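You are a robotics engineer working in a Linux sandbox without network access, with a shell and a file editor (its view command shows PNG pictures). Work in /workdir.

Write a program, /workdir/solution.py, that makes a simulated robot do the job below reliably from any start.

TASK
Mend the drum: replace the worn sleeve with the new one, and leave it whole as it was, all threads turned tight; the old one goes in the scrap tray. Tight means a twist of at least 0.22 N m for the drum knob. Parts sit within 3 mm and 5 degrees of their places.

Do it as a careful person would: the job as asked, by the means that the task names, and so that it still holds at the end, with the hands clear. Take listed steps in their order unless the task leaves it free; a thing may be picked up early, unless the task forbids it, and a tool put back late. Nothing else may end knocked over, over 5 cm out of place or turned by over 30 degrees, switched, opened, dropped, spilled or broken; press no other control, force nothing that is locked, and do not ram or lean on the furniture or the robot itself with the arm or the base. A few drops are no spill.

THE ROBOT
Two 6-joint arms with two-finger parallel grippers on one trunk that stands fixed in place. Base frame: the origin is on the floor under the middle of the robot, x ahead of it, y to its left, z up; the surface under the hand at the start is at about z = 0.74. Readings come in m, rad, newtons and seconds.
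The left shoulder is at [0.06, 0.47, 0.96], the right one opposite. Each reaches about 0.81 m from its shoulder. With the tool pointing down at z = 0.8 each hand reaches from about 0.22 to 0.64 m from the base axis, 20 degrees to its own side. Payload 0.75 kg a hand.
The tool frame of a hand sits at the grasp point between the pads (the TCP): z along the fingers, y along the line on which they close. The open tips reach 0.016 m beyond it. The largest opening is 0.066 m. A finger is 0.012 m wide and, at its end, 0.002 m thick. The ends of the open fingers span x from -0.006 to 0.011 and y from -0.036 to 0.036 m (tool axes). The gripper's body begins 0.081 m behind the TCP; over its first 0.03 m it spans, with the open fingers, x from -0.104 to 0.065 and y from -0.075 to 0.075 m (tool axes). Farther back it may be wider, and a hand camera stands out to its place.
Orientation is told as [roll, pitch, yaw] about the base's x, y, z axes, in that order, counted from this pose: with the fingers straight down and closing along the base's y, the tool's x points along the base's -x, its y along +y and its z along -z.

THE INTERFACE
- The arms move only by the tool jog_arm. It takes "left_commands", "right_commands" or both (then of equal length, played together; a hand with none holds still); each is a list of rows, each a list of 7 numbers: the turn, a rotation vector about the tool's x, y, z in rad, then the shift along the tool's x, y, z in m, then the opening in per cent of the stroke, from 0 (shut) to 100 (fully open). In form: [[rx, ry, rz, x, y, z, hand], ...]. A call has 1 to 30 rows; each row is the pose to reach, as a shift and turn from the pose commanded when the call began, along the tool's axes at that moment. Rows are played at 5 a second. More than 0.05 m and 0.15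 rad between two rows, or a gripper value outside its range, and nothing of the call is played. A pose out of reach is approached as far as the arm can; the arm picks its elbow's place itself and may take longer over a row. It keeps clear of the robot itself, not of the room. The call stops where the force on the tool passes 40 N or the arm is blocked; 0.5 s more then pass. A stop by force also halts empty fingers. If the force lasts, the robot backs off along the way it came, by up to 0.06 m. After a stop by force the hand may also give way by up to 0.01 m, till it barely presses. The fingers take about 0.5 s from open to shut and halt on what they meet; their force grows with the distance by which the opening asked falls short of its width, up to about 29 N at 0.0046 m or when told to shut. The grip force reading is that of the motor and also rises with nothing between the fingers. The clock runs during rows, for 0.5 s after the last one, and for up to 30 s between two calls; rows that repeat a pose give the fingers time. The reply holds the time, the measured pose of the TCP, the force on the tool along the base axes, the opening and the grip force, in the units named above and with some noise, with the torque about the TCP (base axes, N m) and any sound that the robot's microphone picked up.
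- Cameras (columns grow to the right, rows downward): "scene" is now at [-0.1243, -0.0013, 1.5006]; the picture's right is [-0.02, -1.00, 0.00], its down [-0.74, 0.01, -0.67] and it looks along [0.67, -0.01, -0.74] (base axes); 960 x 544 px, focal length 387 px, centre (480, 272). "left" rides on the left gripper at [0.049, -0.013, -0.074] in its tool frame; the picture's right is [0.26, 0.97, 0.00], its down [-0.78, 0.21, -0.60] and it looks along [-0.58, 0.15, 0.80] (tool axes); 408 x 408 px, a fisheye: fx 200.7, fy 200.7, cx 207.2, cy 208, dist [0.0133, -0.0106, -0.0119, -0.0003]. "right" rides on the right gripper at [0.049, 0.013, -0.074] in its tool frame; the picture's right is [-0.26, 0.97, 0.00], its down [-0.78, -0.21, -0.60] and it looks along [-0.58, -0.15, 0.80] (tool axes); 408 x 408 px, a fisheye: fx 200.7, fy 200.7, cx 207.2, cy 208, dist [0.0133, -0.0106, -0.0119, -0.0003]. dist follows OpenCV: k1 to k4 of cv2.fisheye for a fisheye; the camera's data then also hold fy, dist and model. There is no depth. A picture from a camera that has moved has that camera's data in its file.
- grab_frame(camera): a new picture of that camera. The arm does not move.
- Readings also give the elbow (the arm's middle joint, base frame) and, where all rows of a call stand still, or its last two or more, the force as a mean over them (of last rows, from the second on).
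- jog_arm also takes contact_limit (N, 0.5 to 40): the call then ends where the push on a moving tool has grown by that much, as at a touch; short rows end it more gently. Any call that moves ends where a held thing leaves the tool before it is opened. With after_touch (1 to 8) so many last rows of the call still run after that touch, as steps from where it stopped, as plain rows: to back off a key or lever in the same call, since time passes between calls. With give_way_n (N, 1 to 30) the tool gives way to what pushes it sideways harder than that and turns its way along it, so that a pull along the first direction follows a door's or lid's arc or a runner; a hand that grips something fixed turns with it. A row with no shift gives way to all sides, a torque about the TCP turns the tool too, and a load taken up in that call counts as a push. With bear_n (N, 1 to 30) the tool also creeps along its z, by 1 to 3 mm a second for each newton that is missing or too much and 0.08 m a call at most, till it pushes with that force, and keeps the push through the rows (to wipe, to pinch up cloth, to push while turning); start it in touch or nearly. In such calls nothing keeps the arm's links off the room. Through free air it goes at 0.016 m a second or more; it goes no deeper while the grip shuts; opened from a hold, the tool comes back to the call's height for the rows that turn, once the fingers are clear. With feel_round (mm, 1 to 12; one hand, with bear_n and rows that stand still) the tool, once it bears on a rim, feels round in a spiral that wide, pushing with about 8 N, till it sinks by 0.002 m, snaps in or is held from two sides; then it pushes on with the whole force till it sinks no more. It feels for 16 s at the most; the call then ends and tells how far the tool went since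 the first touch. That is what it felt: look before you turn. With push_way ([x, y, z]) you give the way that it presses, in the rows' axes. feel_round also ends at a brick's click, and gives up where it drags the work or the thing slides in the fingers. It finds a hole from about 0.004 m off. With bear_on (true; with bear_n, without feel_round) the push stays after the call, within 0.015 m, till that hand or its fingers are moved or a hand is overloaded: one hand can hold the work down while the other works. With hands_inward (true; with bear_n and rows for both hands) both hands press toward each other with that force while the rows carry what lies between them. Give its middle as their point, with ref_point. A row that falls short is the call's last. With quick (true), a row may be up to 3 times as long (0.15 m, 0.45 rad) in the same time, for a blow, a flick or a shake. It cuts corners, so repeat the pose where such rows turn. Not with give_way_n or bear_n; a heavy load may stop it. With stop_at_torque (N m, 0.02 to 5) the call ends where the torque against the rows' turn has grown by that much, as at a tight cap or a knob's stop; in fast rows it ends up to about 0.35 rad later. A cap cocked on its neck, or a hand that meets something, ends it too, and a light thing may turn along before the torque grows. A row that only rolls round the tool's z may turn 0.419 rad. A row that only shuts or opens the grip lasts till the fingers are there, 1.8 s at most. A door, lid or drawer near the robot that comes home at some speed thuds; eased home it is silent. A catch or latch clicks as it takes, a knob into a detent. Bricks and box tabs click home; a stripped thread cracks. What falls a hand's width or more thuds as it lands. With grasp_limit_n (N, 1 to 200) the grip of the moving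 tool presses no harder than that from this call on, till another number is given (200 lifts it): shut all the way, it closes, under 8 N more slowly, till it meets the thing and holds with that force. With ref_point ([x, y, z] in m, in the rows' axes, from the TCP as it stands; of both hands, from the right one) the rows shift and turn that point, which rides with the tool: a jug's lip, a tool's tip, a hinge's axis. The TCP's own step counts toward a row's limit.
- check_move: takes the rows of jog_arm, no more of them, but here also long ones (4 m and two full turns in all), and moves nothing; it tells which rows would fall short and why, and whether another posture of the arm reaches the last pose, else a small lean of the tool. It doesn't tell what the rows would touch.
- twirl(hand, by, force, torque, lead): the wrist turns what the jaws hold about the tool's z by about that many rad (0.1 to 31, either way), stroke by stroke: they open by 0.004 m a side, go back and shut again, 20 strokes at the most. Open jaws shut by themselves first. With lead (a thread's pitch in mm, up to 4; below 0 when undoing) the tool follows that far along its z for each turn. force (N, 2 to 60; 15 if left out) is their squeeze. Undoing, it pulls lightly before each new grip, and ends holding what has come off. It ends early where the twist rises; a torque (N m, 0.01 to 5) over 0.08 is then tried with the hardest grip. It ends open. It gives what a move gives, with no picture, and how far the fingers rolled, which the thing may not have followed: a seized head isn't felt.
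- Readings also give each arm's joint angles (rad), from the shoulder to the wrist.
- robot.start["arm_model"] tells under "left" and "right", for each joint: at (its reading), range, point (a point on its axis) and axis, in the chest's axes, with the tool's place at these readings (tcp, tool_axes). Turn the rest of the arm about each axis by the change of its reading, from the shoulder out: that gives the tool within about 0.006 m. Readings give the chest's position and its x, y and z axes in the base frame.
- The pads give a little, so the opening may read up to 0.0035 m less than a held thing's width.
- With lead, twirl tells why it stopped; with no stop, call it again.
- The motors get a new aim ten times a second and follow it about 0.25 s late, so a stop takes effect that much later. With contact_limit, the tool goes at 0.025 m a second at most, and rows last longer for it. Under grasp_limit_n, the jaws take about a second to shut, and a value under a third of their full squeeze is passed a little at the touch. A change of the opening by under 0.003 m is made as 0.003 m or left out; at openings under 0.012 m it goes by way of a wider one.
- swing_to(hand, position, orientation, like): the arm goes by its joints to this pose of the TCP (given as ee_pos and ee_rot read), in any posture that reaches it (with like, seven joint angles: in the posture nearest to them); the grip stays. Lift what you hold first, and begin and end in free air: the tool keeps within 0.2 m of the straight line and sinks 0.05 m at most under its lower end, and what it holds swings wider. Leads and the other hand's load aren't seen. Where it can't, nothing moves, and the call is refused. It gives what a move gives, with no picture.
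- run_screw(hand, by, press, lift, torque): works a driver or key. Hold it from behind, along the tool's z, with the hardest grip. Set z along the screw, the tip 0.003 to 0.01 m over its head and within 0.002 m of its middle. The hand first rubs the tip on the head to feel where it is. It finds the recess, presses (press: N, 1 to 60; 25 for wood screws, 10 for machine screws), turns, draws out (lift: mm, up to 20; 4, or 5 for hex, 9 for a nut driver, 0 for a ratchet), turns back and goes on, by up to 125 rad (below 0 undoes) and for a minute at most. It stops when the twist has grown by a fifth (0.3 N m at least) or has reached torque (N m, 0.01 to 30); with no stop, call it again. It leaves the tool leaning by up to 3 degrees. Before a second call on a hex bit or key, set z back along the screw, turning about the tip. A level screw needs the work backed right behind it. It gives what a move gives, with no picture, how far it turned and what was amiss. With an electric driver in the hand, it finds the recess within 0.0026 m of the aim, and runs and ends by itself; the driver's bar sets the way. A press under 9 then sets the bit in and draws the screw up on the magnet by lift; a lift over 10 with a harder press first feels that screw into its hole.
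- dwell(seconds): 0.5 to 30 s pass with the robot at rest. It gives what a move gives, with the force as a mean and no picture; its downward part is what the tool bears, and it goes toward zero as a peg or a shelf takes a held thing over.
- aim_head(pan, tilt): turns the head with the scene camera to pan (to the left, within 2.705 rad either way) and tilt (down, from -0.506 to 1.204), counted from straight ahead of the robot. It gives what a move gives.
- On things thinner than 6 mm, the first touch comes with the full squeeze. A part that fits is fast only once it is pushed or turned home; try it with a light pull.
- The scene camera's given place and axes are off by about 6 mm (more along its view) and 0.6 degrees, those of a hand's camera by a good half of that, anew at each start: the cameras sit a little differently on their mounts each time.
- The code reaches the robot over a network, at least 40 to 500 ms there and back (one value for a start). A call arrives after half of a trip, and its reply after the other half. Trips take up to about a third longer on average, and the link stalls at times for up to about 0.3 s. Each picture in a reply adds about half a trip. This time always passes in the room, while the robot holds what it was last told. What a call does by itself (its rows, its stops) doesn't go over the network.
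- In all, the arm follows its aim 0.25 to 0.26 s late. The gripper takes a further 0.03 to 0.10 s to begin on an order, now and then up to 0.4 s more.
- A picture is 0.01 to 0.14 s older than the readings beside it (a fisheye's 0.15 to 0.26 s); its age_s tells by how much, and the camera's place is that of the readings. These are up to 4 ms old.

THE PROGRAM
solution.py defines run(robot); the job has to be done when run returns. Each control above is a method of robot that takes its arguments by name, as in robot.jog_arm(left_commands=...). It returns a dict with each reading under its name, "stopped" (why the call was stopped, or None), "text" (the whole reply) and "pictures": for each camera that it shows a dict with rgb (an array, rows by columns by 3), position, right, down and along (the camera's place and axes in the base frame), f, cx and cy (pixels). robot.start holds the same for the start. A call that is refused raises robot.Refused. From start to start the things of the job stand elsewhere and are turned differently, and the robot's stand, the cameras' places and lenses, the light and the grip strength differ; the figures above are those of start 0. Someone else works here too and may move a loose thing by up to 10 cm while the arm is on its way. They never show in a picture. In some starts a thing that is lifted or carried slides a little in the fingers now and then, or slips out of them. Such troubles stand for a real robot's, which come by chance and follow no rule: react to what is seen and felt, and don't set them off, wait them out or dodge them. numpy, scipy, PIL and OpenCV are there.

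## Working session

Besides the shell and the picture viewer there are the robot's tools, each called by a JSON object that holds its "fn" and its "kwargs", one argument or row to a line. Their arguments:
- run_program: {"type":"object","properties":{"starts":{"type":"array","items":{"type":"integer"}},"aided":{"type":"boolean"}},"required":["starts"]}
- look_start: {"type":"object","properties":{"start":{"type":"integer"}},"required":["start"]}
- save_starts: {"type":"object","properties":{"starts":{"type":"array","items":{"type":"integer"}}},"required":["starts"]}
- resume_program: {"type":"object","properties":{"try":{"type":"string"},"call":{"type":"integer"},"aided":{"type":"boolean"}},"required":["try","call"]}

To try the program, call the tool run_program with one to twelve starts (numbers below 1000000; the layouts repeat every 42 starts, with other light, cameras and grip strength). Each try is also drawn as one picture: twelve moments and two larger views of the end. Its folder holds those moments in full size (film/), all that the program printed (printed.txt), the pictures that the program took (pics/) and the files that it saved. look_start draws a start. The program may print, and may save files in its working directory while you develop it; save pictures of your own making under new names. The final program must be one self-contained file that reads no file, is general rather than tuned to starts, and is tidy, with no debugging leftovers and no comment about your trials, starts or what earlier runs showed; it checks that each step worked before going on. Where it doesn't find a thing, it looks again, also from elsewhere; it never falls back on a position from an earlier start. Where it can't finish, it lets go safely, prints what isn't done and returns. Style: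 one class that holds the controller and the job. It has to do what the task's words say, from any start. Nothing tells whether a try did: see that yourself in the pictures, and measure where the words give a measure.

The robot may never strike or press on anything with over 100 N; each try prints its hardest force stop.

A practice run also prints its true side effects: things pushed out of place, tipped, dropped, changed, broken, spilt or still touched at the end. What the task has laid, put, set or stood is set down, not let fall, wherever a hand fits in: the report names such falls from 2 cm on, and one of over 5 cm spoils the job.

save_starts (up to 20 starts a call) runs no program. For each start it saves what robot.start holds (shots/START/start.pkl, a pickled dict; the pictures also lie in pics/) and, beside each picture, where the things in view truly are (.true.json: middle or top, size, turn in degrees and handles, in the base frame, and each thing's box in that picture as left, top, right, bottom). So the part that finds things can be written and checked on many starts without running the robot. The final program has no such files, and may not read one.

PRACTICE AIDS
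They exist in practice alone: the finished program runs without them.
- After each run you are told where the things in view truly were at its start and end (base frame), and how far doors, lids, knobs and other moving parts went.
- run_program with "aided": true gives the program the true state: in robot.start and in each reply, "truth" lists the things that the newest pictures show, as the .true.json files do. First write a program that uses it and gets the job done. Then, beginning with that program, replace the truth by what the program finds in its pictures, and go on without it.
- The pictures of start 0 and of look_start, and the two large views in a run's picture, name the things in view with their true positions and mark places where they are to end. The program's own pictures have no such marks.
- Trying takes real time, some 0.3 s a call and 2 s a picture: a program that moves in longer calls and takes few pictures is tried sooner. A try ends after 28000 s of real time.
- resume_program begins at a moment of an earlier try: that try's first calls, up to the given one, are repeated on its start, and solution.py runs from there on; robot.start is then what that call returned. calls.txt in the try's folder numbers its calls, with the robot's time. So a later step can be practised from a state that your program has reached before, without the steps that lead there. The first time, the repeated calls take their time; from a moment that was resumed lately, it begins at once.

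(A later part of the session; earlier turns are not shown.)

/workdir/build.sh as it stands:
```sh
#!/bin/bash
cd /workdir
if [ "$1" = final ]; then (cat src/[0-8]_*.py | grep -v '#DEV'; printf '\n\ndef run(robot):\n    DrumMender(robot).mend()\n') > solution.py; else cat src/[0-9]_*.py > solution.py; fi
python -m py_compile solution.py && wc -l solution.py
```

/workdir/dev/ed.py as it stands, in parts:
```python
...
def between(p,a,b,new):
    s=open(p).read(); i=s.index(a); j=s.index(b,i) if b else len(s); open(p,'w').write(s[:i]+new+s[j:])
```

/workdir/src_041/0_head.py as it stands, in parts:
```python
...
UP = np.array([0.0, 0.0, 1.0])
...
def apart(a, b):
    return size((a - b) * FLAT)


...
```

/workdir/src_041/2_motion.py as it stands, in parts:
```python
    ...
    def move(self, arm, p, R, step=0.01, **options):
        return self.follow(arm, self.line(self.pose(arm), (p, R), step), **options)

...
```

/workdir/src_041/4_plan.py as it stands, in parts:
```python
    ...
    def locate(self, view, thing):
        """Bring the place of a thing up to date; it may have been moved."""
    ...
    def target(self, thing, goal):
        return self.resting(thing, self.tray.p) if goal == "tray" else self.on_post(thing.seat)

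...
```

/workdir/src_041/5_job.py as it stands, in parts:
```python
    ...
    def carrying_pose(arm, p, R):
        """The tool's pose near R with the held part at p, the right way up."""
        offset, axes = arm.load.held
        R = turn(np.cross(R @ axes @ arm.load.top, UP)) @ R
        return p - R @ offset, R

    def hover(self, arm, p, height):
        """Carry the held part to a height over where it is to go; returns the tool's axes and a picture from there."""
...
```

View /workdir/v/z.png

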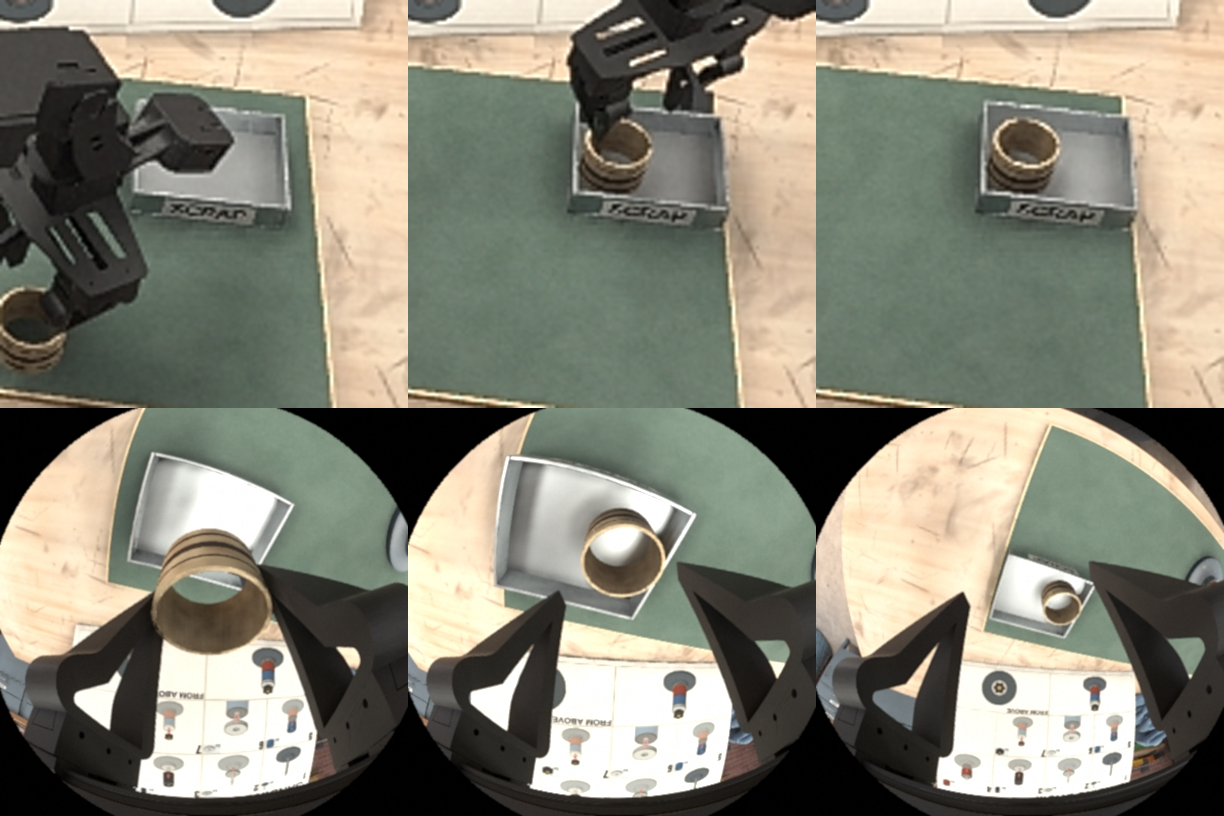

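```bash
cd /workdir && rm -rf runs/042_*/pics && python - <<'EOF'
exec(open('dev/ed.py').read())
between(J,"    def set_down(self, arm, spot):","        self.move(arm, *self.carrying_pose(arm, p - UP * 0.003, R), step=0.006, free=False)",'''    def hover_over_tray(self, arm):
        """Bring the held part just over the tray's rim, following the tray if it is moved; returns the tool's axes."""
        height = 0.09
        for _ in range(8):
            p = self.target(arm.load, "tray")
            R, view = self.hover(arm, p, height)
            self.locate(view, self.tray)
            shift = apart(self.tray.p, p)
            if shift < 0.008 and height < 0.05:
                return R
            height = 0.04 if shift < 0.02 else 0.09
        raise LookupError("the tray does not keep still")

    def set_down(self, arm, spot):
        """Stand the held part at a spot on the mat, or without one in the tray."""
        thing, in_tray = arm.load, spot is None
        R = self.hover_over_tray(arm) if in_tray else self.hover(arm, spot, 0.02)[0]
        p = self.target(thing, "tray") if in_tray else spot
''')
EOF
awk 'length>120 && !/#DEV/ {print FILENAME": "FNR}' src/[0-8]*.py; sed -n '/def hover_over_tray/,/def put_aside/p' src/5_job.py; ./build.sh
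```

```text
    def hover_over_tray(self, arm):
        """Bring the held part just over the tray's rim, following the tray if it is moved; returns the tool's axes."""
        height = 0.09
        for _ in range(8):
            p = self.target(arm.load, "tray")
            R, view = self.hover(arm, p, height)
            self.locate(view, self.tray)
            shift = apart(self.tray.p, p)
            if shift < 0.008 and height < 0.05:
                return R
            height = 0.04 if shift < 0.02 else 0.09
        raise LookupError("the tray does not keep still")

    def set_down(self, arm, spot):
        """Stand the held part at a spot on the mat, or without one in the tray."""
        thing, in_tray = arm.load, spot is None
        R = self.hover_over_tray(arm) if in_tray else self.hover(arm, spot, 0.02)[0]
        p = self.target(thing, "tray") if in_tray else spot
        self.move(arm, *self.carrying_pose(arm, p - UP * 0.003, R), step=0.006, free=False)
        self.say(arm, "down")  #DEV
        if self.load_place(arm)[2] > p[2] + 0.007:
            raise LookupError(f"something is in the way of the {thing.name}")
        self.relax(arm)
        self.release(arm, STROKE if thing.tilt else thing.width + 0.012)
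        thing.p, thing.place = p, "astray" if thing.tilt else "tray" if in_tray else "mat"
        vars(thing).update(thing.lies[0], R=np.eye(3))
        tcp, R = self.pose(arm)
        self.move(arm, tcp + UP * 0.045, R)
        self.locate(self.look(arm), thing)

    def put_aside(self, arm, near):
1404 solution.py
```

{"fn": "run_program", "kwargs": {
  "starts": [4053,4049,4040,4036,4033,4051,35,41],
  "aided": true
}}

```text
start 4053: the program ran to its end; ended at 737 s after 583 calls; force stops 0; side effects: none; picture: runs/043_start4053/film.png
truly, at the start (base frame, m): drum setting post middle [0.397, 0.144, 0.816], turned -44.0 degrees; wide steel flange middle [0.397, 0.144, 0.779], turned -44.0 degrees; new sleeve middle [0.541, 0.208, 0.769], turned 0.0 degrees; blue fine sleeve middle [0.397, 0.144, 0.839], turned -44.0 degrees; thick alloy flange middle [0.397, 0.144, 0.864], turned -44.0 degrees; drum knob middle [0.397, 0.144, 0.88], turned -44.0 degrees; worn sleeve middle [0.397, 0.144, 0.801], turned -44.0 degrees; scrap tray top [0.53, -0.129, 0.754], turned -89.0 degrees; sanding drum parts board middle [0.466, 0.12, 0.745], turned -89.0 degrees; scrap tray middle [0.53, -0.129, 0.764], turned -89.0 degrees
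truly, at the end (base frame, m): drum setting post middle [0.399, 0.142, 0.816], turned -44.0 degrees; wide steel flange middle [0.4, 0.143, 0.779], turned -43.0 degrees; new sleeve middle [0.399, 0.142, 0.801], turned -15.0 degrees; blue fine sleeve middle [0.399, 0.142, 0.839], turned -43.0 degrees; thick alloy flange middle [0.399, 0.143, 0.863], turned -45.0 degrees; drum knob middle [0.399, 0.142, 0.88], turned 35.0 degrees; worn sleeve middle [0.532, -0.129, 0.773], turned -83.0 degrees; scrap tray top [0.53, -0.129, 0.754], turned -89.0 degrees
An attempt to put the worn sleeve in the tray failed, as the scrap tray is not where it was.
The drum is mended, and the worn sleeve is in the scrap tray.

start 4049: the program ran to its end; ended at 1110 s after 699 calls; force stops 0; side effects: none; picture: runs/043_start4049/film.png
truly, at the start (base frame, m): drum setting post middle [0.412, 0.284, 0.816], turned -95.0 degrees; wide steel flange middle [0.412, 0.284, 0.779], turned -95.0 degrees; new sleeve middle [0.446, 0.147, 0.769], turned 108.0 degrees; blue fine sleeve middle [0.412, 0.284, 0.839], turned -95.0 degrees; thick alloy flange middle [0.412, 0.284, 0.864], turned -95.0 degrees; drum knob middle [0.412, 0.284, 0.88], turned -95.0 degrees; worn sleeve middle [0.412, 0.284, 0.801], turned -95.0 degrees; scrap tray top [0.495, -0.034, 0.754], turned -93.0 degrees; scrap tray middle [0.495, -0.034, 0.764], turned -93.0 degrees; sanding drum parts board middle [0.449, 0.219, 0.745], turned -93.0 degrees
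truly, at the end (base frame, m): drum setting post middle [0.415, 0.282, 0.816], turned -97.0 degrees; wide steel flange middle [0.415, 0.282, 0.779], turned -99.0 degrees; new sleeve middle [0.415, 0.282, 0.801], turned 121.0 degrees; blue fine sleeve middle [0.414, 0.282, 0.839], turned -100.0 degrees; thick alloy flange middle [0.415, 0.282, 0.863], turned -100.0 degrees; drum knob middle [0.415, 0.282, 0.88], turned -8.0 degrees; worn sleeve middle [0.494, -0.033, 0.773], turned -144.0 degrees; scrap tray top [0.495, -0.034, 0.754], turned -93.0 degrees; sanding drum parts board middle [0.45, 0.218, 0.745], turned -93.0 degrees
An attempt to put the worn sleeve in the tray failed, as the tray does not keep still.
An attempt to put the worn sleeve in the tray failed, as the scrap tray is not where it was.
An attempt to put the worn sleeve in the tray failed, as the tray does not keep still.
The drum is mended, and the worn sleeve is in the scrap tray.

start 4040: the program ran to its end; ended at 920 s after 713 calls; force stops 0; side effects: none; picture: runs/043_start4040/film.png
truly, at the start (base frame, m): drum setting post middle [0.322, 0.107, 0.816], turned -79.0 degrees; wide steel flange middle [0.322, 0.107, 0.779], turned -79.0 degrees; new sleeve middle [0.444, 0.156, 0.769], turned -32.0 degrees; blue fine sleeve middle [0.322, 0.107, 0.839], turned -79.0 degrees; thick alloy flange middle [0.322, 0.107, 0.864], turned -79.0 degrees; drum knob middle [0.322, 0.107, 0.88], turned -79.0 degrees; worn sleeve middle [0.322, 0.107, 0.801], turned -79.0 degrees; scrap tray top [0.488, 0.053, 0.754], turned 0.0 degrees; sanding drum parts board middle [0.387, 0.045, 0.745], turned -88.0 degrees; scrap tray middle [0.488, 0.053, 0.764], turned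 0.0 degrees; sanding drum leaflet middle [0.726, -0.12, 0.873], turned -85.0 degrees
truly, at the end (base frame, m): drum setting post middle [0.323, 0.106, 0.816], turned -79.0 degrees; wide steel flange middle [0.323, 0.106, 0.779], turned -79.0 degrees; rubber drum core middle [0.323, 0.107, 0.82], turned -79.0 degrees; new sleeve middle [0.444, 0.156, 0.769], turned -32.0 degrees; blue fine sleeve middle [0.298, 0.324, 0.769], turned -56.0 degrees; thick alloy flange middle [0.379, 0.266, 0.755], turned -58.0 degrees; drum knob middle [0.3, 0.243, 0.761], turned -161.0 degrees; worn sleeve middle [0.367, -0.034, 0.769], turned -73.0 degrees; scrap tray top [0.488, 0.053, 0.754], turned 0.0 degrees
An attempt to put the worn sleeve in the tray failed, as the scrap tray is not where it was.
An attempt to put the worn sleeve in the tray failed, as the scrap tray is not where it was.
An attempt to put the worn sleeve in the tray failed, as the tray does not keep still.
An attempt to put the worn sleeve in the tray failed, as the scrap tray is not where it was.
An attempt to put the worn sleeve in the tray failed, as the scrap tray is not where it was.
An attempt to put the worn sleeve in the tray failed, as the tray does not keep still.
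An attempt to put the worn sleeve in the tray failed, as the scrap tray is not where it was.
An attempt to put the worn sleeve in the tray failed, as the worn sleeve has to be taken another way.
An attempt to put the worn sleeve in the tray failed, as the scrap tray is not where it was.
An attempt to put the worn sleeve in the tray failed, as the scrap tray is not where it was.
Stopped, as the scrap tray is not where it was. Not done: put the worn sleeve in the tray; fit the new sleeve; put the blue sleeve back; put the flange back; screw the knob tight; check the tray.

start 4036: the program ran to its end; ended at 793 s after 598 calls; force stops 0; side effects: none; picture: runs/043_start4036/film.png
truly, at the start (base frame, m): drum setting post middle [0.428, 0.126, 0.816], turned -141.0 degrees; wide steel flange middle [0.428, 0.126, 0.779], turned -141.0 degrees; new sleeve middle [0.41, 0.282, 0.769], turned -74.0 degrees; blue fine sleeve middle [0.428, 0.126, 0.839], turned -141.0 degrees; thick alloy flange middle [0.428, 0.126, 0.864], turned -141.0 degrees; drum knob middle [0.428, 0.126, 0.88], turned -141.0 degrees; worn sleeve middle [0.428, 0.126, 0.801], turned -141.0 degrees; scrap tray top [0.42, -0.049, 0.754], turned -93.0 degrees; scrap tray middle [0.42, -0.049, 0.764], turned -93.0 degrees; sanding drum parts board middle [0.372, 0.204, 0.745], turned -93.0 degrees; sanding drum leaflet middle [0.695, 0.103, 0.873], turned -92.0 degrees
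truly, at the end (base frame, m): drum setting post middle [0.43, 0.124, 0.816], turned -141.0 degrees; wide steel flange middle [0.43, 0.124, 0.779], turned -141.0 degrees; new sleeve middle [0.43, 0.124, 0.801], turned -90.0 degrees; blue fine sleeve middle [0.43, 0.124, 0.839], turned -143.0 degrees; thick alloy flange middle [0.43, 0.124, 0.863], turned -148.0 degrees; drum knob middle [0.43, 0.124, 0.88], turned -91.0 degrees; worn sleeve middle [0.419, -0.048, 0.773], turned -175.0 degrees; scrap tray top [0.42, -0.049, 0.754], turned -93.0 degrees; sanding drum parts board middle [0.373, 0.203, 0.745], turned -93.0 degrees
An attempt to put the worn sleeve in the tray failed, as the scrap tray is not where it was.
The drum is mended, and the worn sleeve is in the scrap tray.

start 4033: the program ran to its end; ended at 728 s after 495 calls; force stops 0; side effects: none; picture: runs/043_start4033/film.png
truly, at the start (base frame, m): drum setting post middle [0.31, 0.28, 0.816], turned -149.0 degrees; wide steel flange middle [0.31, 0.28, 0.779], turned -149.0 degrees; new sleeve middle [0.332, 0.427, 0.769], turned -8.0 degrees; blue fine sleeve middle [0.31, 0.28, 0.839], turned -149.0 degrees; thick alloy flange middle [0.31, 0.28, 0.864], turned -149.0 degrees; drum knob middle [0.31, 0.28, 0.88], turned -149.0 degrees; worn sleeve middle [0.31, 0.28, 0.801], turned -149.0 degrees; scrap tray top [0.396, -0.041, 0.754], turned -94.0 degrees; scrap tray middle [0.396, -0.041, 0.764], turned -94.0 degrees; sanding drum parts board middle [0.352, 0.212, 0.745], turned -94.0 degrees; sanding drum leaflet middle [0.661, 0.032, 0.873], turned -91.0 degrees; blue work t-shirt middle [0.662, 0.529, 0.784], its own corners (two of the hem, then the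 upper outer ends) [[0.568, 0.521, 0.743], [0.672, 0.547, 0.742], [0.581, 0.401, 0.752], [0.593, 0.589, 0.741]], the middle of its top edge [0.772, 0.497, 0.745], 12% lying open
truly, at the end (base frame, m): drum setting post middle [0.315, 0.276, 0.816], turned -149.0 degrees; wide steel flange middle [0.315, 0.276, 0.779], turned -149.0 degrees; new sleeve middle [0.315, 0.276, 0.801], turned -39.0 degrees; blue fine sleeve middle [0.315, 0.276, 0.839], turned -147.0 degrees; thick alloy flange middle [0.315, 0.276, 0.863], turned -146.0 degrees; drum knob middle [0.315, 0.276, 0.88], turned -65.0 degrees; worn sleeve middle [0.397, -0.042, 0.773], turned -159.0 degrees; scrap tray top [0.397, -0.042, 0.754], turned -94.0 degrees; sanding drum parts board middle [0.353, 0.211, 0.745], turned -94.0 degrees; blue work t-shirt middle [0.662, 0.529, 0.784], its own corners (two of the hem, then the upper outer ends) [[0.568, 0.521, 0.743], [0.672, 0.547, 0.742], [0.581, 0.401, 0.752], [0.593, 0.589, 0.741]], the middle of its top edge [0.772, 0.497, 0.745], 12% lying open
The drum is mended, and the worn sleeve is in the scrap tray.

start 4051: the program ran to its end; ended at 732 s after 524 calls; force stops 0; side effects: none; picture: runs/043_start4051/film.png
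truly, at the start (base frame, m): drum setting post middle [0.321, 0.095, 0.816], turned -108.0 degrees; wide steel flange middle [0.321, 0.095, 0.779], turned -108.0 degrees; new sleeve middle [0.425, 0.316, 0.769], turned -44.0 degrees; blue fine sleeve middle [0.321, 0.095, 0.839], turned -108.0 degrees; thick alloy flange middle [0.321, 0.095, 0.864], turned -108.0 degrees; drum knob middle [0.321, 0.095, 0.88], turned -108.0 degrees; worn sleeve middle [0.321, 0.095, 0.801], turned -108.0 degrees; scrap tray top [0.394, -0.065, 0.754], turned -88.0 degrees; scrap tray middle [0.394, -0.065, 0.764], turned -88.0 degrees; sanding drum parts board middle [0.326, 0.183, 0.745], turned -88.0 degrees; sanding drum leaflet middle [0.639, 0.004, 0.873], turned -93.0 degrees
truly, at the end (base frame, m): drum setting post middle [0.324, 0.092, 0.816], turned -109.0 degrees; wide steel flange middle [0.324, 0.091, 0.779], turned -109.0 degrees; new sleeve middle [0.324, 0.091, 0.801], turned -78.0 degrees; blue fine sleeve middle [0.324, 0.091, 0.839], turned -110.0 degrees; thick alloy flange middle [0.324, 0.091, 0.863], turned -103.0 degrees; drum knob middle [0.324, 0.092, 0.88], turned -21.0 degrees; worn sleeve middle [0.395, -0.065, 0.773], turned -120.0 degrees; scrap tray top [0.394, -0.065, 0.754], turned -88.0 degrees; sanding drum parts board middle [0.327, 0.182, 0.745], turned -88.0 degrees
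The drum is mended, and the worn sleeve is in the scrap tray.

start 35: the program ran to its end; ended at 674 s after 525 calls; force stops 0; side effects: none; picture: runs/043_start35/film.png
truly, at the start (base frame, m): drum setting post middle [0.404, 0.182, 0.816], turned -133.0 degrees; wide steel flange middle [0.404, 0.182, 0.779], turned -133.0 degrees; new sleeve middle [0.324, 0.374, 0.769], turned 133.0 degrees; blue fine sleeve middle [0.404, 0.182, 0.839], turned -133.0 degrees; thick alloy flange middle [0.404, 0.182, 0.864], turned -133.0 degrees; drum knob middle [0.404, 0.182, 0.88], turned -133.0 degrees; worn sleeve middle [0.404, 0.182, 0.801], turned -133.0 degrees; scrap tray top [0.375, -0.003, 0.754], turned -91.0 degrees; scrap tray middle [0.375, -0.003, 0.764], turned -91.0 degrees; sanding drum parts board middle [0.319, 0.248, 0.745], turned -91.0 degrees; sanding drum leaflet middle [0.661, 0.055, 0.873], turned -98.0 degrees
truly, at the end (base frame, m): drum setting post middle [0.408, 0.179, 0.816], turned -133.0 degrees; wide steel flange middle [0.408, 0.179, 0.779], turned -134.0 degrees; new sleeve middle [0.408, 0.178, 0.801], turned 111.0 degrees; blue fine sleeve middle [0.409, 0.179, 0.839], turned -142.0 degrees; thick alloy flange middle [0.408, 0.179, 0.863], turned -134.0 degrees; drum knob middle [0.408, 0.179, 0.88], turned 158.0 degrees; worn sleeve middle [0.375, -0.004, 0.773], turned -150.0 degrees; scrap tray top [0.375, -0.003, 0.754], turned -91.0 degrees; sanding drum parts board middle [0.32, 0.247, 0.745], turned -91.0 degrees
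The drum is mended, and the worn sleeve is in the scrap tray.

start 41: the program ran to its end; ended at 618 s after 490 calls; force stops 0; side effects: none; picture: runs/043_start41/film.png
truly, at the start (base frame, m): drum setting post middle [0.492, 0.226, 0.816], turned -123.0 degrees; wide steel flange middle [0.492, 0.226, 0.779], turned -123.0 degrees; new sleeve middle [0.365, 0.392, 0.769], turned -153.0 degrees; blue fine sleeve middle [0.492, 0.226, 0.839], turned -123.0 degrees; thick alloy flange middle [0.492, 0.226, 0.864], turned -123.0 degrees; drum knob middle [0.492, 0.226, 0.88], turned -123.0 degrees; worn sleeve middle [0.492, 0.226, 0.801], turned -123.0 degrees; scrap tray top [0.475, 0.019, 0.754], turned -86.0 degrees; scrap tray middle [0.475, 0.019, 0.764], turned -86.0 degrees; sanding drum parts board middle [0.398, 0.264, 0.745], turned -86.0 degrees
truly, at the end (base frame, m): drum setting post middle [0.496, 0.224, 0.816], turned -123.0 degrees; wide steel flange middle [0.495, 0.224, 0.779], turned -124.0 degrees; new sleeve middle [0.496, 0.223, 0.801], turned -165.0 degrees; blue fine sleeve middle [0.496, 0.223, 0.839], turned -120.0 degrees; thick alloy flange middle [0.496, 0.224, 0.863], turned -120.0 degrees; drum knob middle [0.496, 0.224, 0.88], turned -54.0 degrees; worn sleeve middle [0.475, 0.017, 0.773], turned -141.0 degrees; scrap tray top [0.475, 0.019, 0.754], turned -86.0 degrees; sanding drum parts board middle [0.399, 0.264, 0.745], turned -86.0 degrees
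The drum is mended, and the worn sleeve is in the scrap tray.
```

```bash
cd /workdir && cp src_041/*.py src/ && ./build.sh final && cmp solution.py dev/solution_041.py && echo restored; grep "pic.* scrap tray" runs/043_start4040/notes.txt | cut -c1-110 | head -8; grep "pic.* scrap tray" runs/043_start4049/notes.txt | cut -c1-110 | head -6; for d in runs/038_* runs/040_*; do echo -n "${d#runs/}: "; grep "pic.* scrap tray" $d/notes.txt | grep -o " q[01]\.[0-9]*" | tr -d '\n'; echo; done; rm -rf runs/043_*/pics
```

```text
1325 solution.py
restored
11 t15   pic3 m0.62 scrap tray [492.   55.8 765.8] q0.94 true [0.488, 0.053, 0.764] 0.0 0
205 t274   pic44 m0.16 scrap tray [494.2  56.6 765.6] q0.82 true [0.488, 0.053, 0.764] 0.0 0
208 t277   pic45 m0.06 scrap tray [550.7 146.7 766.4] q0.32 true [0.488, 0.053, 0.764] 0.0 0
228 t306   pic50 m0.58 scrap tray [494.6  55.7 762.2] q0.74 true [0.488, 0.053, 0.764] 0.0 0
251 t331   pic56 m0.13 scrap tray [494.7  57.1 765. ] q0.75 true [0.488, 0.053, 0.764] 0.0 0
254 t334   pic57 m0.06 scrap tray [554.7 157.4 753.3] q0.41 true [0.488, 0.053, 0.764] 0.0 0
257 t340   pic58 m0.13 scrap tray [494.3  57.5 765.8] q0.88 true [0.488, 0.053, 0.764] 0.0 0
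260 t346   pic59 m0.15 scrap tray [494.6  57.3 764.8] q0.76 true [0.488, 0.053, 0.764] 0.0 0
11 t16   pic3 m0.83 scrap tray [501.9 -25.4 764.5] q0.90 true [0.495, -0.034, 0.764] -93.0 0
233 t391   pic51 m0.08 scrap tray [499.5 -26.2 765.7] q0.76 true [0.495, -0.034, 0.764] -93.0 0
236 t394   pic52 m0.00 scrap tray [475.3 -36.1 762. ] q0.43 true [0.495, -0.034, 0.764] -93.0 0
239 t400   pic53 m0.14 scrap tray [499.7 -25.6 766.1] q0.78 true [0.495, -0.034, 0.764] -93.0 0
242 t405   pic54 m0.06 scrap tray [499.5 -25.8 765.6] q0.75 true [0.495, -0.034, 0.764] -93.0 0
245 t409   pic55 m0.00 scrap tray [476.4 -36.  762. ] q0.40 true [0.495, -0.034, 0.764] -93.0 0
038_start15:  q0.90 q0.82 q0.94
038_start2023:  q0.99 q0.75 q0.90
038_start28:  q0.94 q0.83 q0.96
038_start30:  q0.89 q0.74 q0.93
038_start3050:  q0.99 q0.83 q0.92
038_start3062:  q0.99 q0.79 q0.92
038_start39:  q0.90 q0.83 q0.93
038_start40:  q0.92 q0.75 q0.47 q0.62 q0.69 q0.75 q0.90 q0.89 q0.83
038_start445:  q1.00 q0.85 q0.97
038_start455:  q0.99 q0.85 q0.93
040_start118:  q0.97 q0.79 q0.94
040_start124:  q0.99 q0.82 q0.97
040_start166:  q0.88 q0.82 q0.89
040_start23:  q0.94 q0.79 q0.99
040_start34:  q0.93 q0.83 q0.93
040_start40:  q0.92 q0.83 q0.93
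040_start65:  q0.93 q0.83 q0.93
040_start67:  q0.99 q0.82 q0.97
040_start76:  q0.81 q0.82 q0.89
040_start82:  q0.89 q0.81 q0.67
```

{"fn": "run_program", "kwargs": {
  "starts": [4054,4055,4056,4057,4058,4059,4060,4061,4062,4063]
}}

```text
start 4054: the program ran to its end; ended at 652 s after 522 calls; force stops 0; side effects: none; picture: runs/044_start4054/film.png
truly, at the start (base frame, m): drum setting post middle [0.381, 0.131, 0.816], turned -34.0 degrees; wide steel flange middle [0.381, 0.131, 0.779], turned -34.0 degrees; new sleeve middle [0.55, 0.266, 0.769], turned 96.0 degrees; blue fine sleeve middle [0.381, 0.131, 0.839], turned -34.0 degrees; thick alloy flange middle [0.381, 0.131, 0.864], turned -34.0 degrees; drum knob middle [0.381, 0.131, 0.88], turned -34.0 degrees; worn sleeve middle [0.381, 0.131, 0.801], turned -34.0 degrees; scrap tray top [0.506, -0.144, 0.754], turned -88.0 degrees; sanding drum parts board middle [0.435, 0.104, 0.745], turned -88.0 degrees; scrap tray middle [0.506, -0.144, 0.764], turned -88.0 degrees
truly, at the end (base frame, m): drum setting post middle [0.385, 0.128, 0.816], turned -37.0 degrees; wide steel flange middle [0.385, 0.128, 0.779], turned -37.0 degrees; new sleeve middle [0.385, 0.127, 0.801], turned 74.0 degrees; blue fine sleeve middle [0.384, 0.128, 0.839], turned -38.0 degrees; thick alloy flange middle [0.385, 0.128, 0.863], turned -36.0 degrees; drum knob middle [0.385, 0.128, 0.88], turned 23.0 degrees; worn sleeve middle [0.506, -0.142, 0.773], turned -54.0 degrees; scrap tray top [0.506, -0.144, 0.754], turned -88.0 degrees
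The drum is mended, and the worn sleeve is in the scrap tray.

start 4055: the program ran to its end; ended at 729 s after 589 calls; force stops 0; side effects: none; picture: runs/044_start4055/film.png
truly, at the start (base frame, m): drum setting post middle [0.35, 0.005, 0.816], turned -131.0 degrees; wide steel flange middle [0.35, 0.005, 0.779], turned -131.0 degrees; new sleeve middle [0.429, 0.236, 0.769], turned 156.0 degrees; blue fine sleeve middle [0.35, 0.005, 0.839], turned -131.0 degrees; thick alloy flange middle [0.35, 0.005, 0.864], turned -131.0 degrees; drum knob middle [0.35, 0.005, 0.88], turned -131.0 degrees; worn sleeve middle [0.35, 0.005, 0.801], turned -131.0 degrees; scrap tray top [0.41, -0.248, 0.754], turned -92.0 degrees; sanding drum parts board middle [0.36, 0.004, 0.745], turned -92.0 degrees; scrap tray middle [0.41, -0.248, 0.764], turned -92.0 degrees; sanding drum leaflet middle [0.677, -0.093, 0.873], turned -84.0 degrees
truly, at the end (base frame, m): drum setting post middle [0.351, 0.003, 0.816], turned -131.0 degrees; wide steel flange middle [0.351, 0.003, 0.779], turned -136.0 degrees; new sleeve middle [0.352, 0.004, 0.801], turned 127.0 degrees; blue fine sleeve middle [0.351, 0.003, 0.839], turned -140.0 degrees; thick alloy flange middle [0.351, 0.003, 0.863], turned -139.0 degrees; drum knob middle [0.351, 0.003, 0.88], turned -33.0 degrees; worn sleeve middle [0.41, -0.249, 0.773], turned 134.0 degrees; scrap tray top [0.41, -0.249, 0.754], turned -92.0 degrees; scrap tray middle [0.41, -0.249, 0.764], turned -92.0 degrees
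The drum is mended, and the worn sleeve is in the scrap tray.

start 4056: the program ran to its end; ended at 1457 s after 742 calls; force stops 0; side effects: none; picture: runs/044_start4056/film.png
truly, at the start (base frame, m): drum setting post middle [0.478, 0.08, 0.816], turned -34.0 degrees; wide steel flange middle [0.478, 0.08, 0.779], turned -34.0 degrees; new sleeve middle [0.573, 0.242, 0.769], turned -31.0 degrees; blue fine sleeve middle [0.478, 0.08, 0.839], turned -34.0 degrees; thick alloy flange middle [0.478, 0.08, 0.864], turned -34.0 degrees; drum knob middle [0.478, 0.08, 0.88], turned -34.0 degrees; worn sleeve middle [0.478, 0.08, 0.801], turned -34.0 degrees; scrap tray top [0.523, -0.142, 0.754], turned -91.0 degrees; sanding drum parts board middle [0.468, 0.109, 0.745], turned -91.0 degrees; scrap tray middle [0.523, -0.142, 0.764], turned -91.0 degrees
truly, at the end (base frame, m): drum setting post middle [0.483, 0.072, 0.816], turned -33.0 degrees; wide steel flange middle [0.483, 0.073, 0.779], turned -33.0 degrees; new sleeve middle [0.484, 0.073, 0.801], turned -55.0 degrees; blue fine sleeve middle [0.483, 0.073, 0.839], turned -33.0 degrees; thick alloy flange middle [0.483, 0.072, 0.863], turned -13.0 degrees; drum knob middle [0.483, 0.072, 0.88], turned -136.0 degrees; worn sleeve middle [0.521, -0.142, 0.773], turned -72.0 degrees; scrap tray top [0.523, -0.142, 0.754], turned -91.0 degrees
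The drum is mended, and the worn sleeve is in the scrap tray.

start 4057: the program ran to its end; ended at 743 s after 507 calls; force stops 0; side effects: none; picture: runs/044_start4057/film.png
truly, at the start (base frame, m): drum setting post middle [0.352, 0.077, 0.816], turned -111.0 degrees; wide steel flange middle [0.352, 0.077, 0.779], turned -111.0 degrees; new sleeve middle [0.422, 0.261, 0.769], turned -99.0 degrees; blue fine sleeve middle [0.352, 0.077, 0.839], turned -111.0 degrees; thick alloy flange middle [0.352, 0.077, 0.864], turned -111.0 degrees; drum knob middle [0.352, 0.077, 0.88], turned -111.0 degrees; worn sleeve middle [0.352, 0.077, 0.801], turned -111.0 degrees; scrap tray top [0.389, -0.102, 0.754], turned -93.0 degrees; scrap tray middle [0.389, -0.102, 0.764], turned -93.0 degrees; sanding drum parts board middle [0.344, 0.151, 0.745], turned -93.0 degrees; blue work t-shirt middle [0.662, 0.43, 0.784], its own corners (two of the hem, then the upper outer ends) [[0.568, 0.422, 0.743], [0.672, 0.448, 0.742], [0.581, 0.301, 0.752], [0.593, 0.489, 0.741]], the middle of its top edge [0.772, 0.398, 0.745], 12% lying open; sanding drum leaflet middle [0.676, -0.036, 0.873], turned -97.0 degrees
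truly, at the end (base frame, m): drum setting post middle [0.356, 0.072, 0.816], turned -112.0 degrees; wide steel flange middle [0.356, 0.072, 0.779], turned -113.0 degrees; new sleeve middle [0.355, 0.072, 0.801], turned -124.0 degrees; blue fine sleeve middle [0.355, 0.073, 0.839], turned -112.0 degrees; thick alloy flange middle [0.355, 0.072, 0.863], turned -112.0 degrees; drum knob middle [0.356, 0.072, 0.88], turned -36.0 degrees; worn sleeve middle [0.386, -0.109, 0.773], turned -117.0 degrees; scrap tray top [0.389, -0.102, 0.754], turned -93.0 degrees
The drum is mended, and the worn sleeve is in the scrap tray.

start 4058: the program ran to its end; ended at 767 s after 540 calls; force stops 0; side effects: none; picture: runs/044_start4058/film.png
truly, at the start (base frame, m): drum setting post middle [0.382, 0.078, 0.816], turned -81.0 degrees; wide steel flange middle [0.382, 0.078, 0.779], turned -81.0 degrees; new sleeve middle [0.251, 0.177, 0.769], turned -106.0 degrees; blue fine sleeve middle [0.382, 0.078, 0.839], turned -81.0 degrees; thick alloy flange middle [0.382, 0.078, 0.864], turned -81.0 degrees; drum knob middle [0.382, 0.078, 0.88], turned -81.0 degrees; worn sleeve middle [0.382, 0.078, 0.801], turned -81.0 degrees; scrap tray top [0.369, -0.15, 0.754], turned -93.0 degrees; scrap tray middle [0.369, -0.15, 0.764], turned -93.0 degrees; sanding drum parts board middle [0.323, 0.103, 0.745], turned -93.0 degrees; sanding drum leaflet middle [0.674, -0.086, 0.873], turned -98.0 degrees; blue work t-shirt middle [0.662, 0.379, 0.784], its own corners (two of the hem, then the upper outer ends) [[0.568, 0.371, 0.743], [0.672, 0.397, 0.742], [0.581, 0.251, 0.752], [0.593, 0.439, 0.741]], the middle of its top edge [0.772, 0.347,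 0.745], 12% lying open
truly, at the end (base frame, m): drum setting post middle [0.385, 0.074, 0.816], turned -83.0 degrees; wide steel flange middle [0.385, 0.074, 0.779], turned -82.0 degrees; new sleeve middle [0.385, 0.074, 0.801], turned -119.0 degrees; blue fine sleeve middle [0.385, 0.074, 0.839], turned -84.0 degrees; thick alloy flange middle [0.385, 0.074, 0.863], turned -90.0 degrees; drum knob middle [0.385, 0.074, 0.88], turned -15.0 degrees; worn sleeve middle [0.368, -0.15, 0.773], turned -115.0 degrees; scrap tray top [0.369, -0.15, 0.754], turned -93.0 degrees
The drum is mended, and the worn sleeve is in the scrap tray.

start 4059: the program ran to its end; ended at 726 s after 539 calls; force stops 0; side effects: none; picture: runs/044_start4059/film.png
truly, at the start (base frame, m): drum setting post middle [0.475, 0.135, 0.816], turned -130.0 degrees; wide steel flange middle [0.475, 0.135, 0.779], turned -130.0 degrees; new sleeve middle [0.419, 0.28, 0.769], turned 8.0 degrees; blue fine sleeve middle [0.475, 0.135, 0.839], turned -130.0 degrees; thick alloy flange middle [0.475, 0.135, 0.864], turned -130.0 degrees; drum knob middle [0.475, 0.135, 0.88], turned -130.0 degrees; worn sleeve middle [0.475, 0.135, 0.801], turned -130.0 degrees; scrap tray top [0.559, -0.176, 0.754], turned -90.0 degrees; sanding drum parts board middle [0.498, 0.074, 0.745], turned -90.0 degrees; scrap tray middle [0.559, -0.176, 0.764], turned -90.0 degrees
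truly, at the end (base frame, m): drum setting post middle [0.475, 0.135, 0.816], turned -130.0 degrees; wide steel flange middle [0.474, 0.135, 0.779], turned -131.0 degrees; new sleeve middle [0.474, 0.135, 0.801], turned -5.0 degrees; blue fine sleeve middle [0.474, 0.135, 0.839], turned -136.0 degrees; thick alloy flange middle [0.474, 0.135, 0.863], turned -134.0 degrees; drum knob middle [0.475, 0.135, 0.88], turned 176.0 degrees; worn sleeve middle [0.558, -0.179, 0.773], turned 179.0 degrees; scrap tray top [0.559, -0.176, 0.754], turned -90.0 degrees
The drum is mended, and the worn sleeve is in the scrap tray.

start 4060: the program ran to its end; ended at 1192 s after 804 calls; force stops 0; side effects: none; picture: runs/044_start4060/film.png
truly, at the start (base frame, m): drum setting post middle [0.446, 0.02, 0.816], turned -121.0 degrees; wide steel flange middle [0.446, 0.02, 0.779], turned -121.0 degrees; new sleeve middle [0.512, 0.213, 0.769], turned -13.0 degrees; blue fine sleeve middle [0.446, 0.02, 0.839], turned -121.0 degrees; thick alloy flange middle [0.446, 0.02, 0.864], turned -121.0 degrees; drum knob middle [0.446, 0.02, 0.88], turned -121.0 degrees; worn sleeve middle [0.446, 0.02, 0.801], turned -121.0 degrees; scrap tray top [0.486, -0.141, 0.754], turned -89.0 degrees; sanding drum parts board middle [0.421, 0.108, 0.745], turned -89.0 degrees; scrap tray middle [0.486, -0.141, 0.764], turned -89.0 degrees
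truly, at the end (base frame, m): drum setting post middle [0.462, 0.017, 0.816], turned -132.0 degrees; wide steel flange middle [0.462, 0.018, 0.779], turned -133.0 degrees; new sleeve middle [0.462, 0.017, 0.801], turned -48.0 degrees; blue fine sleeve middle [0.462, 0.017, 0.839], turned -138.0 degrees; thick alloy flange middle [0.462, 0.017, 0.863], turned -136.0 degrees; drum knob middle [0.462, 0.017, 0.88], turned 87.0 degrees; worn sleeve middle [0.486, -0.141, 0.773], turned -157.0 degrees; scrap tray top [0.486, -0.141, 0.754], turned -89.0 degrees
An attempt to screw the knob tight failed, as the post has been moved.
The drum is mended, and the worn sleeve is in the scrap tray.

start 4061: the program ran to its end; ended at 1373 s after 805 calls; force stops 0; side effects: none; picture: runs/044_start4061/film.png
truly, at the start (base frame, m): drum setting post middle [0.488, 0.086, 0.816], turned -45.0 degrees; wide steel flange middle [0.488, 0.086, 0.779], turned -45.0 degrees; new sleeve middle [0.497, 0.251, 0.769], turned -29.0 degrees; blue fine sleeve middle [0.488, 0.086, 0.839], turned -45.0 degrees; thick alloy flange middle [0.488, 0.086, 0.864], turned -45.0 degrees; drum knob middle [0.488, 0.086, 0.88], turned -45.0 degrees; worn sleeve middle [0.488, 0.086, 0.801], turned -45.0 degrees; scrap tray top [0.545, -0.19, 0.754], turned -94.0 degrees; sanding drum parts board middle [0.503, 0.064, 0.745], turned -94.0 degrees; scrap tray middle [0.545, -0.19, 0.764], turned -94.0 degrees
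truly, at the end (base frame, m): drum setting post middle [0.49, 0.08, 0.816], turned -46.0 degrees; wide steel flange middle [0.491, 0.08, 0.779], turned -46.0 degrees; rubber drum core middle [0.49, 0.079, 0.821], turned -46.0 degrees; new sleeve middle [0.49, 0.079, 0.801], turned -48.0 degrees; blue fine sleeve middle [0.491, 0.08, 0.84], turned -45.0 degrees; thick alloy flange middle [0.491, 0.08, 0.851], turned -46.0 degrees; drum knob middle [0.49, 0.08, 0.879], turned 166.0 degrees; worn sleeve middle [0.545, -0.189, 0.773], turned -171.0 degrees; scrap tray top [0.545, -0.19, 0.754], turned -94.0 degrees
The drum is mended, and the worn sleeve is in the scrap tray.

start 4062: the program ran to its end; ended at 720 s after 529 calls; force stops 0; side effects: none; picture: runs/044_start4062/film.png
truly, at the start (base frame, m): drum setting post middle [0.466, 0.155, 0.816], turned -108.0 degrees; wide steel flange middle [0.466, 0.155, 0.779], turned -108.0 degrees; new sleeve middle [0.603, 0.177, 0.769], turned -132.0 degrees; blue fine sleeve middle [0.466, 0.155, 0.839], turned -108.0 degrees; thick alloy flange middle [0.466, 0.155, 0.864], turned -108.0 degrees; drum knob middle [0.466, 0.155, 0.88], turned -108.0 degrees; worn sleeve middle [0.466, 0.155, 0.801], turned -108.0 degrees; scrap tray top [0.55, -0.129, 0.754], turned -87.0 degrees; scrap tray middle [0.55, -0.129, 0.764], turned -87.0 degrees; sanding drum parts board middle [0.476, 0.117, 0.745], turned -87.0 degrees
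truly, at the end (base frame, m): drum setting post middle [0.467, 0.153, 0.816], turned -108.0 degrees; wide steel flange middle [0.467, 0.154, 0.779], turned -110.0 degrees; new sleeve middle [0.467, 0.153, 0.801], turned -141.0 degrees; blue fine sleeve middle [0.467, 0.154, 0.839], turned -108.0 degrees; thick alloy flange middle [0.467, 0.153, 0.863], turned -111.0 degrees; drum knob middle [0.467, 0.153, 0.88], turned -26.0 degrees; worn sleeve middle [0.548, -0.127, 0.773], turned -151.0 degrees; scrap tray top [0.55, -0.129, 0.754], turned -87.0 degrees
The drum is mended, and the worn sleeve is in the scrap tray.

start 4063: the program ran to its end; ended at 1201 s after 816 calls; force stops 1, the hardest at 40 N; side effects: none; picture: runs/044_start4063/film.png
truly, at the start (base frame, m): drum setting post middle [0.549, 0.166, 0.816], turned -135.0 degrees; wide steel flange middle [0.549, 0.166, 0.779], turned -135.0 degrees; new sleeve middle [0.417, 0.332, 0.769], turned -126.0 degrees; blue fine sleeve middle [0.549, 0.166, 0.839], turned -135.0 degrees; thick alloy flange middle [0.549, 0.166, 0.864], turned -135.0 degrees; drum knob middle [0.549, 0.166, 0.88], turned -135.0 degrees; worn sleeve middle [0.549, 0.166, 0.801], turned -135.0 degrees; scrap tray top [0.529, -0.148, 0.754], turned -90.0 degrees; scrap tray middle [0.529, -0.148, 0.764], turned -90.0 degrees; sanding drum parts board middle [0.47, 0.102, 0.745], turned -90.0 degrees
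truly, at the end (base frame, m): drum setting post middle [0.552, 0.166, 0.816], turned -138.0 degrees; wide steel flange middle [0.552, 0.167, 0.779], turned -139.0 degrees; new sleeve middle [0.552, 0.167, 0.801], turned -138.0 degrees; blue fine sleeve middle [0.552, 0.166, 0.839], turned -139.0 degrees; thick alloy flange middle [0.553, 0.167, 0.863], turned -140.0 degrees; drum knob middle [0.552, 0.166, 0.88], turned 97.0 degrees; worn sleeve middle [0.529, -0.15, 0.773], turned -179.0 degrees; scrap tray top [0.53, -0.149, 0.754], turned -90.0 degrees
The drum is mended, and the worn sleeve is in the scrap tray.
```

```bash
cd /workdir && python - <<'EOF'
import cv2,numpy as np,glob,os
d='runs/044_start4061/pics/'
fs=sorted(glob.glob(d+'*.png'))
sc=[i for i,f in enumerate(fs) if 'scene' in f]
fs=[f for f in fs[sc[-2]:] if 'left' in f]
print(len(fs),[os.path.basename(f)[:3] for f in fs])
pick=fs[4:7]+fs[11:14]+fs[-18:]
ims=[]
for f in pick:
    im=cv2.imread(f)[40:300,74:334].copy(); cv2.putText(im,os.path.basename(f)[:3],(4,18),0,0.6,(0,255,255),2); ims.append(im)
cv2.imwrite('v/z.png',np.vstack([np.hstack(ims[i:i+6]) for i in range(0,24,6)]))
EOF
```

```text
41 ['511', '514', '518', '523', '526', '529', '547', '552', '555', '559', '564', '567', '570', '582', '590', '597', '607', '614', '621', '629', '636', '643', '651', '658', '665', '673', '680', '687', '703', '713', '724', '735', '747', '758', '769', '780', '799', '813', '833', '845', '859']
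```

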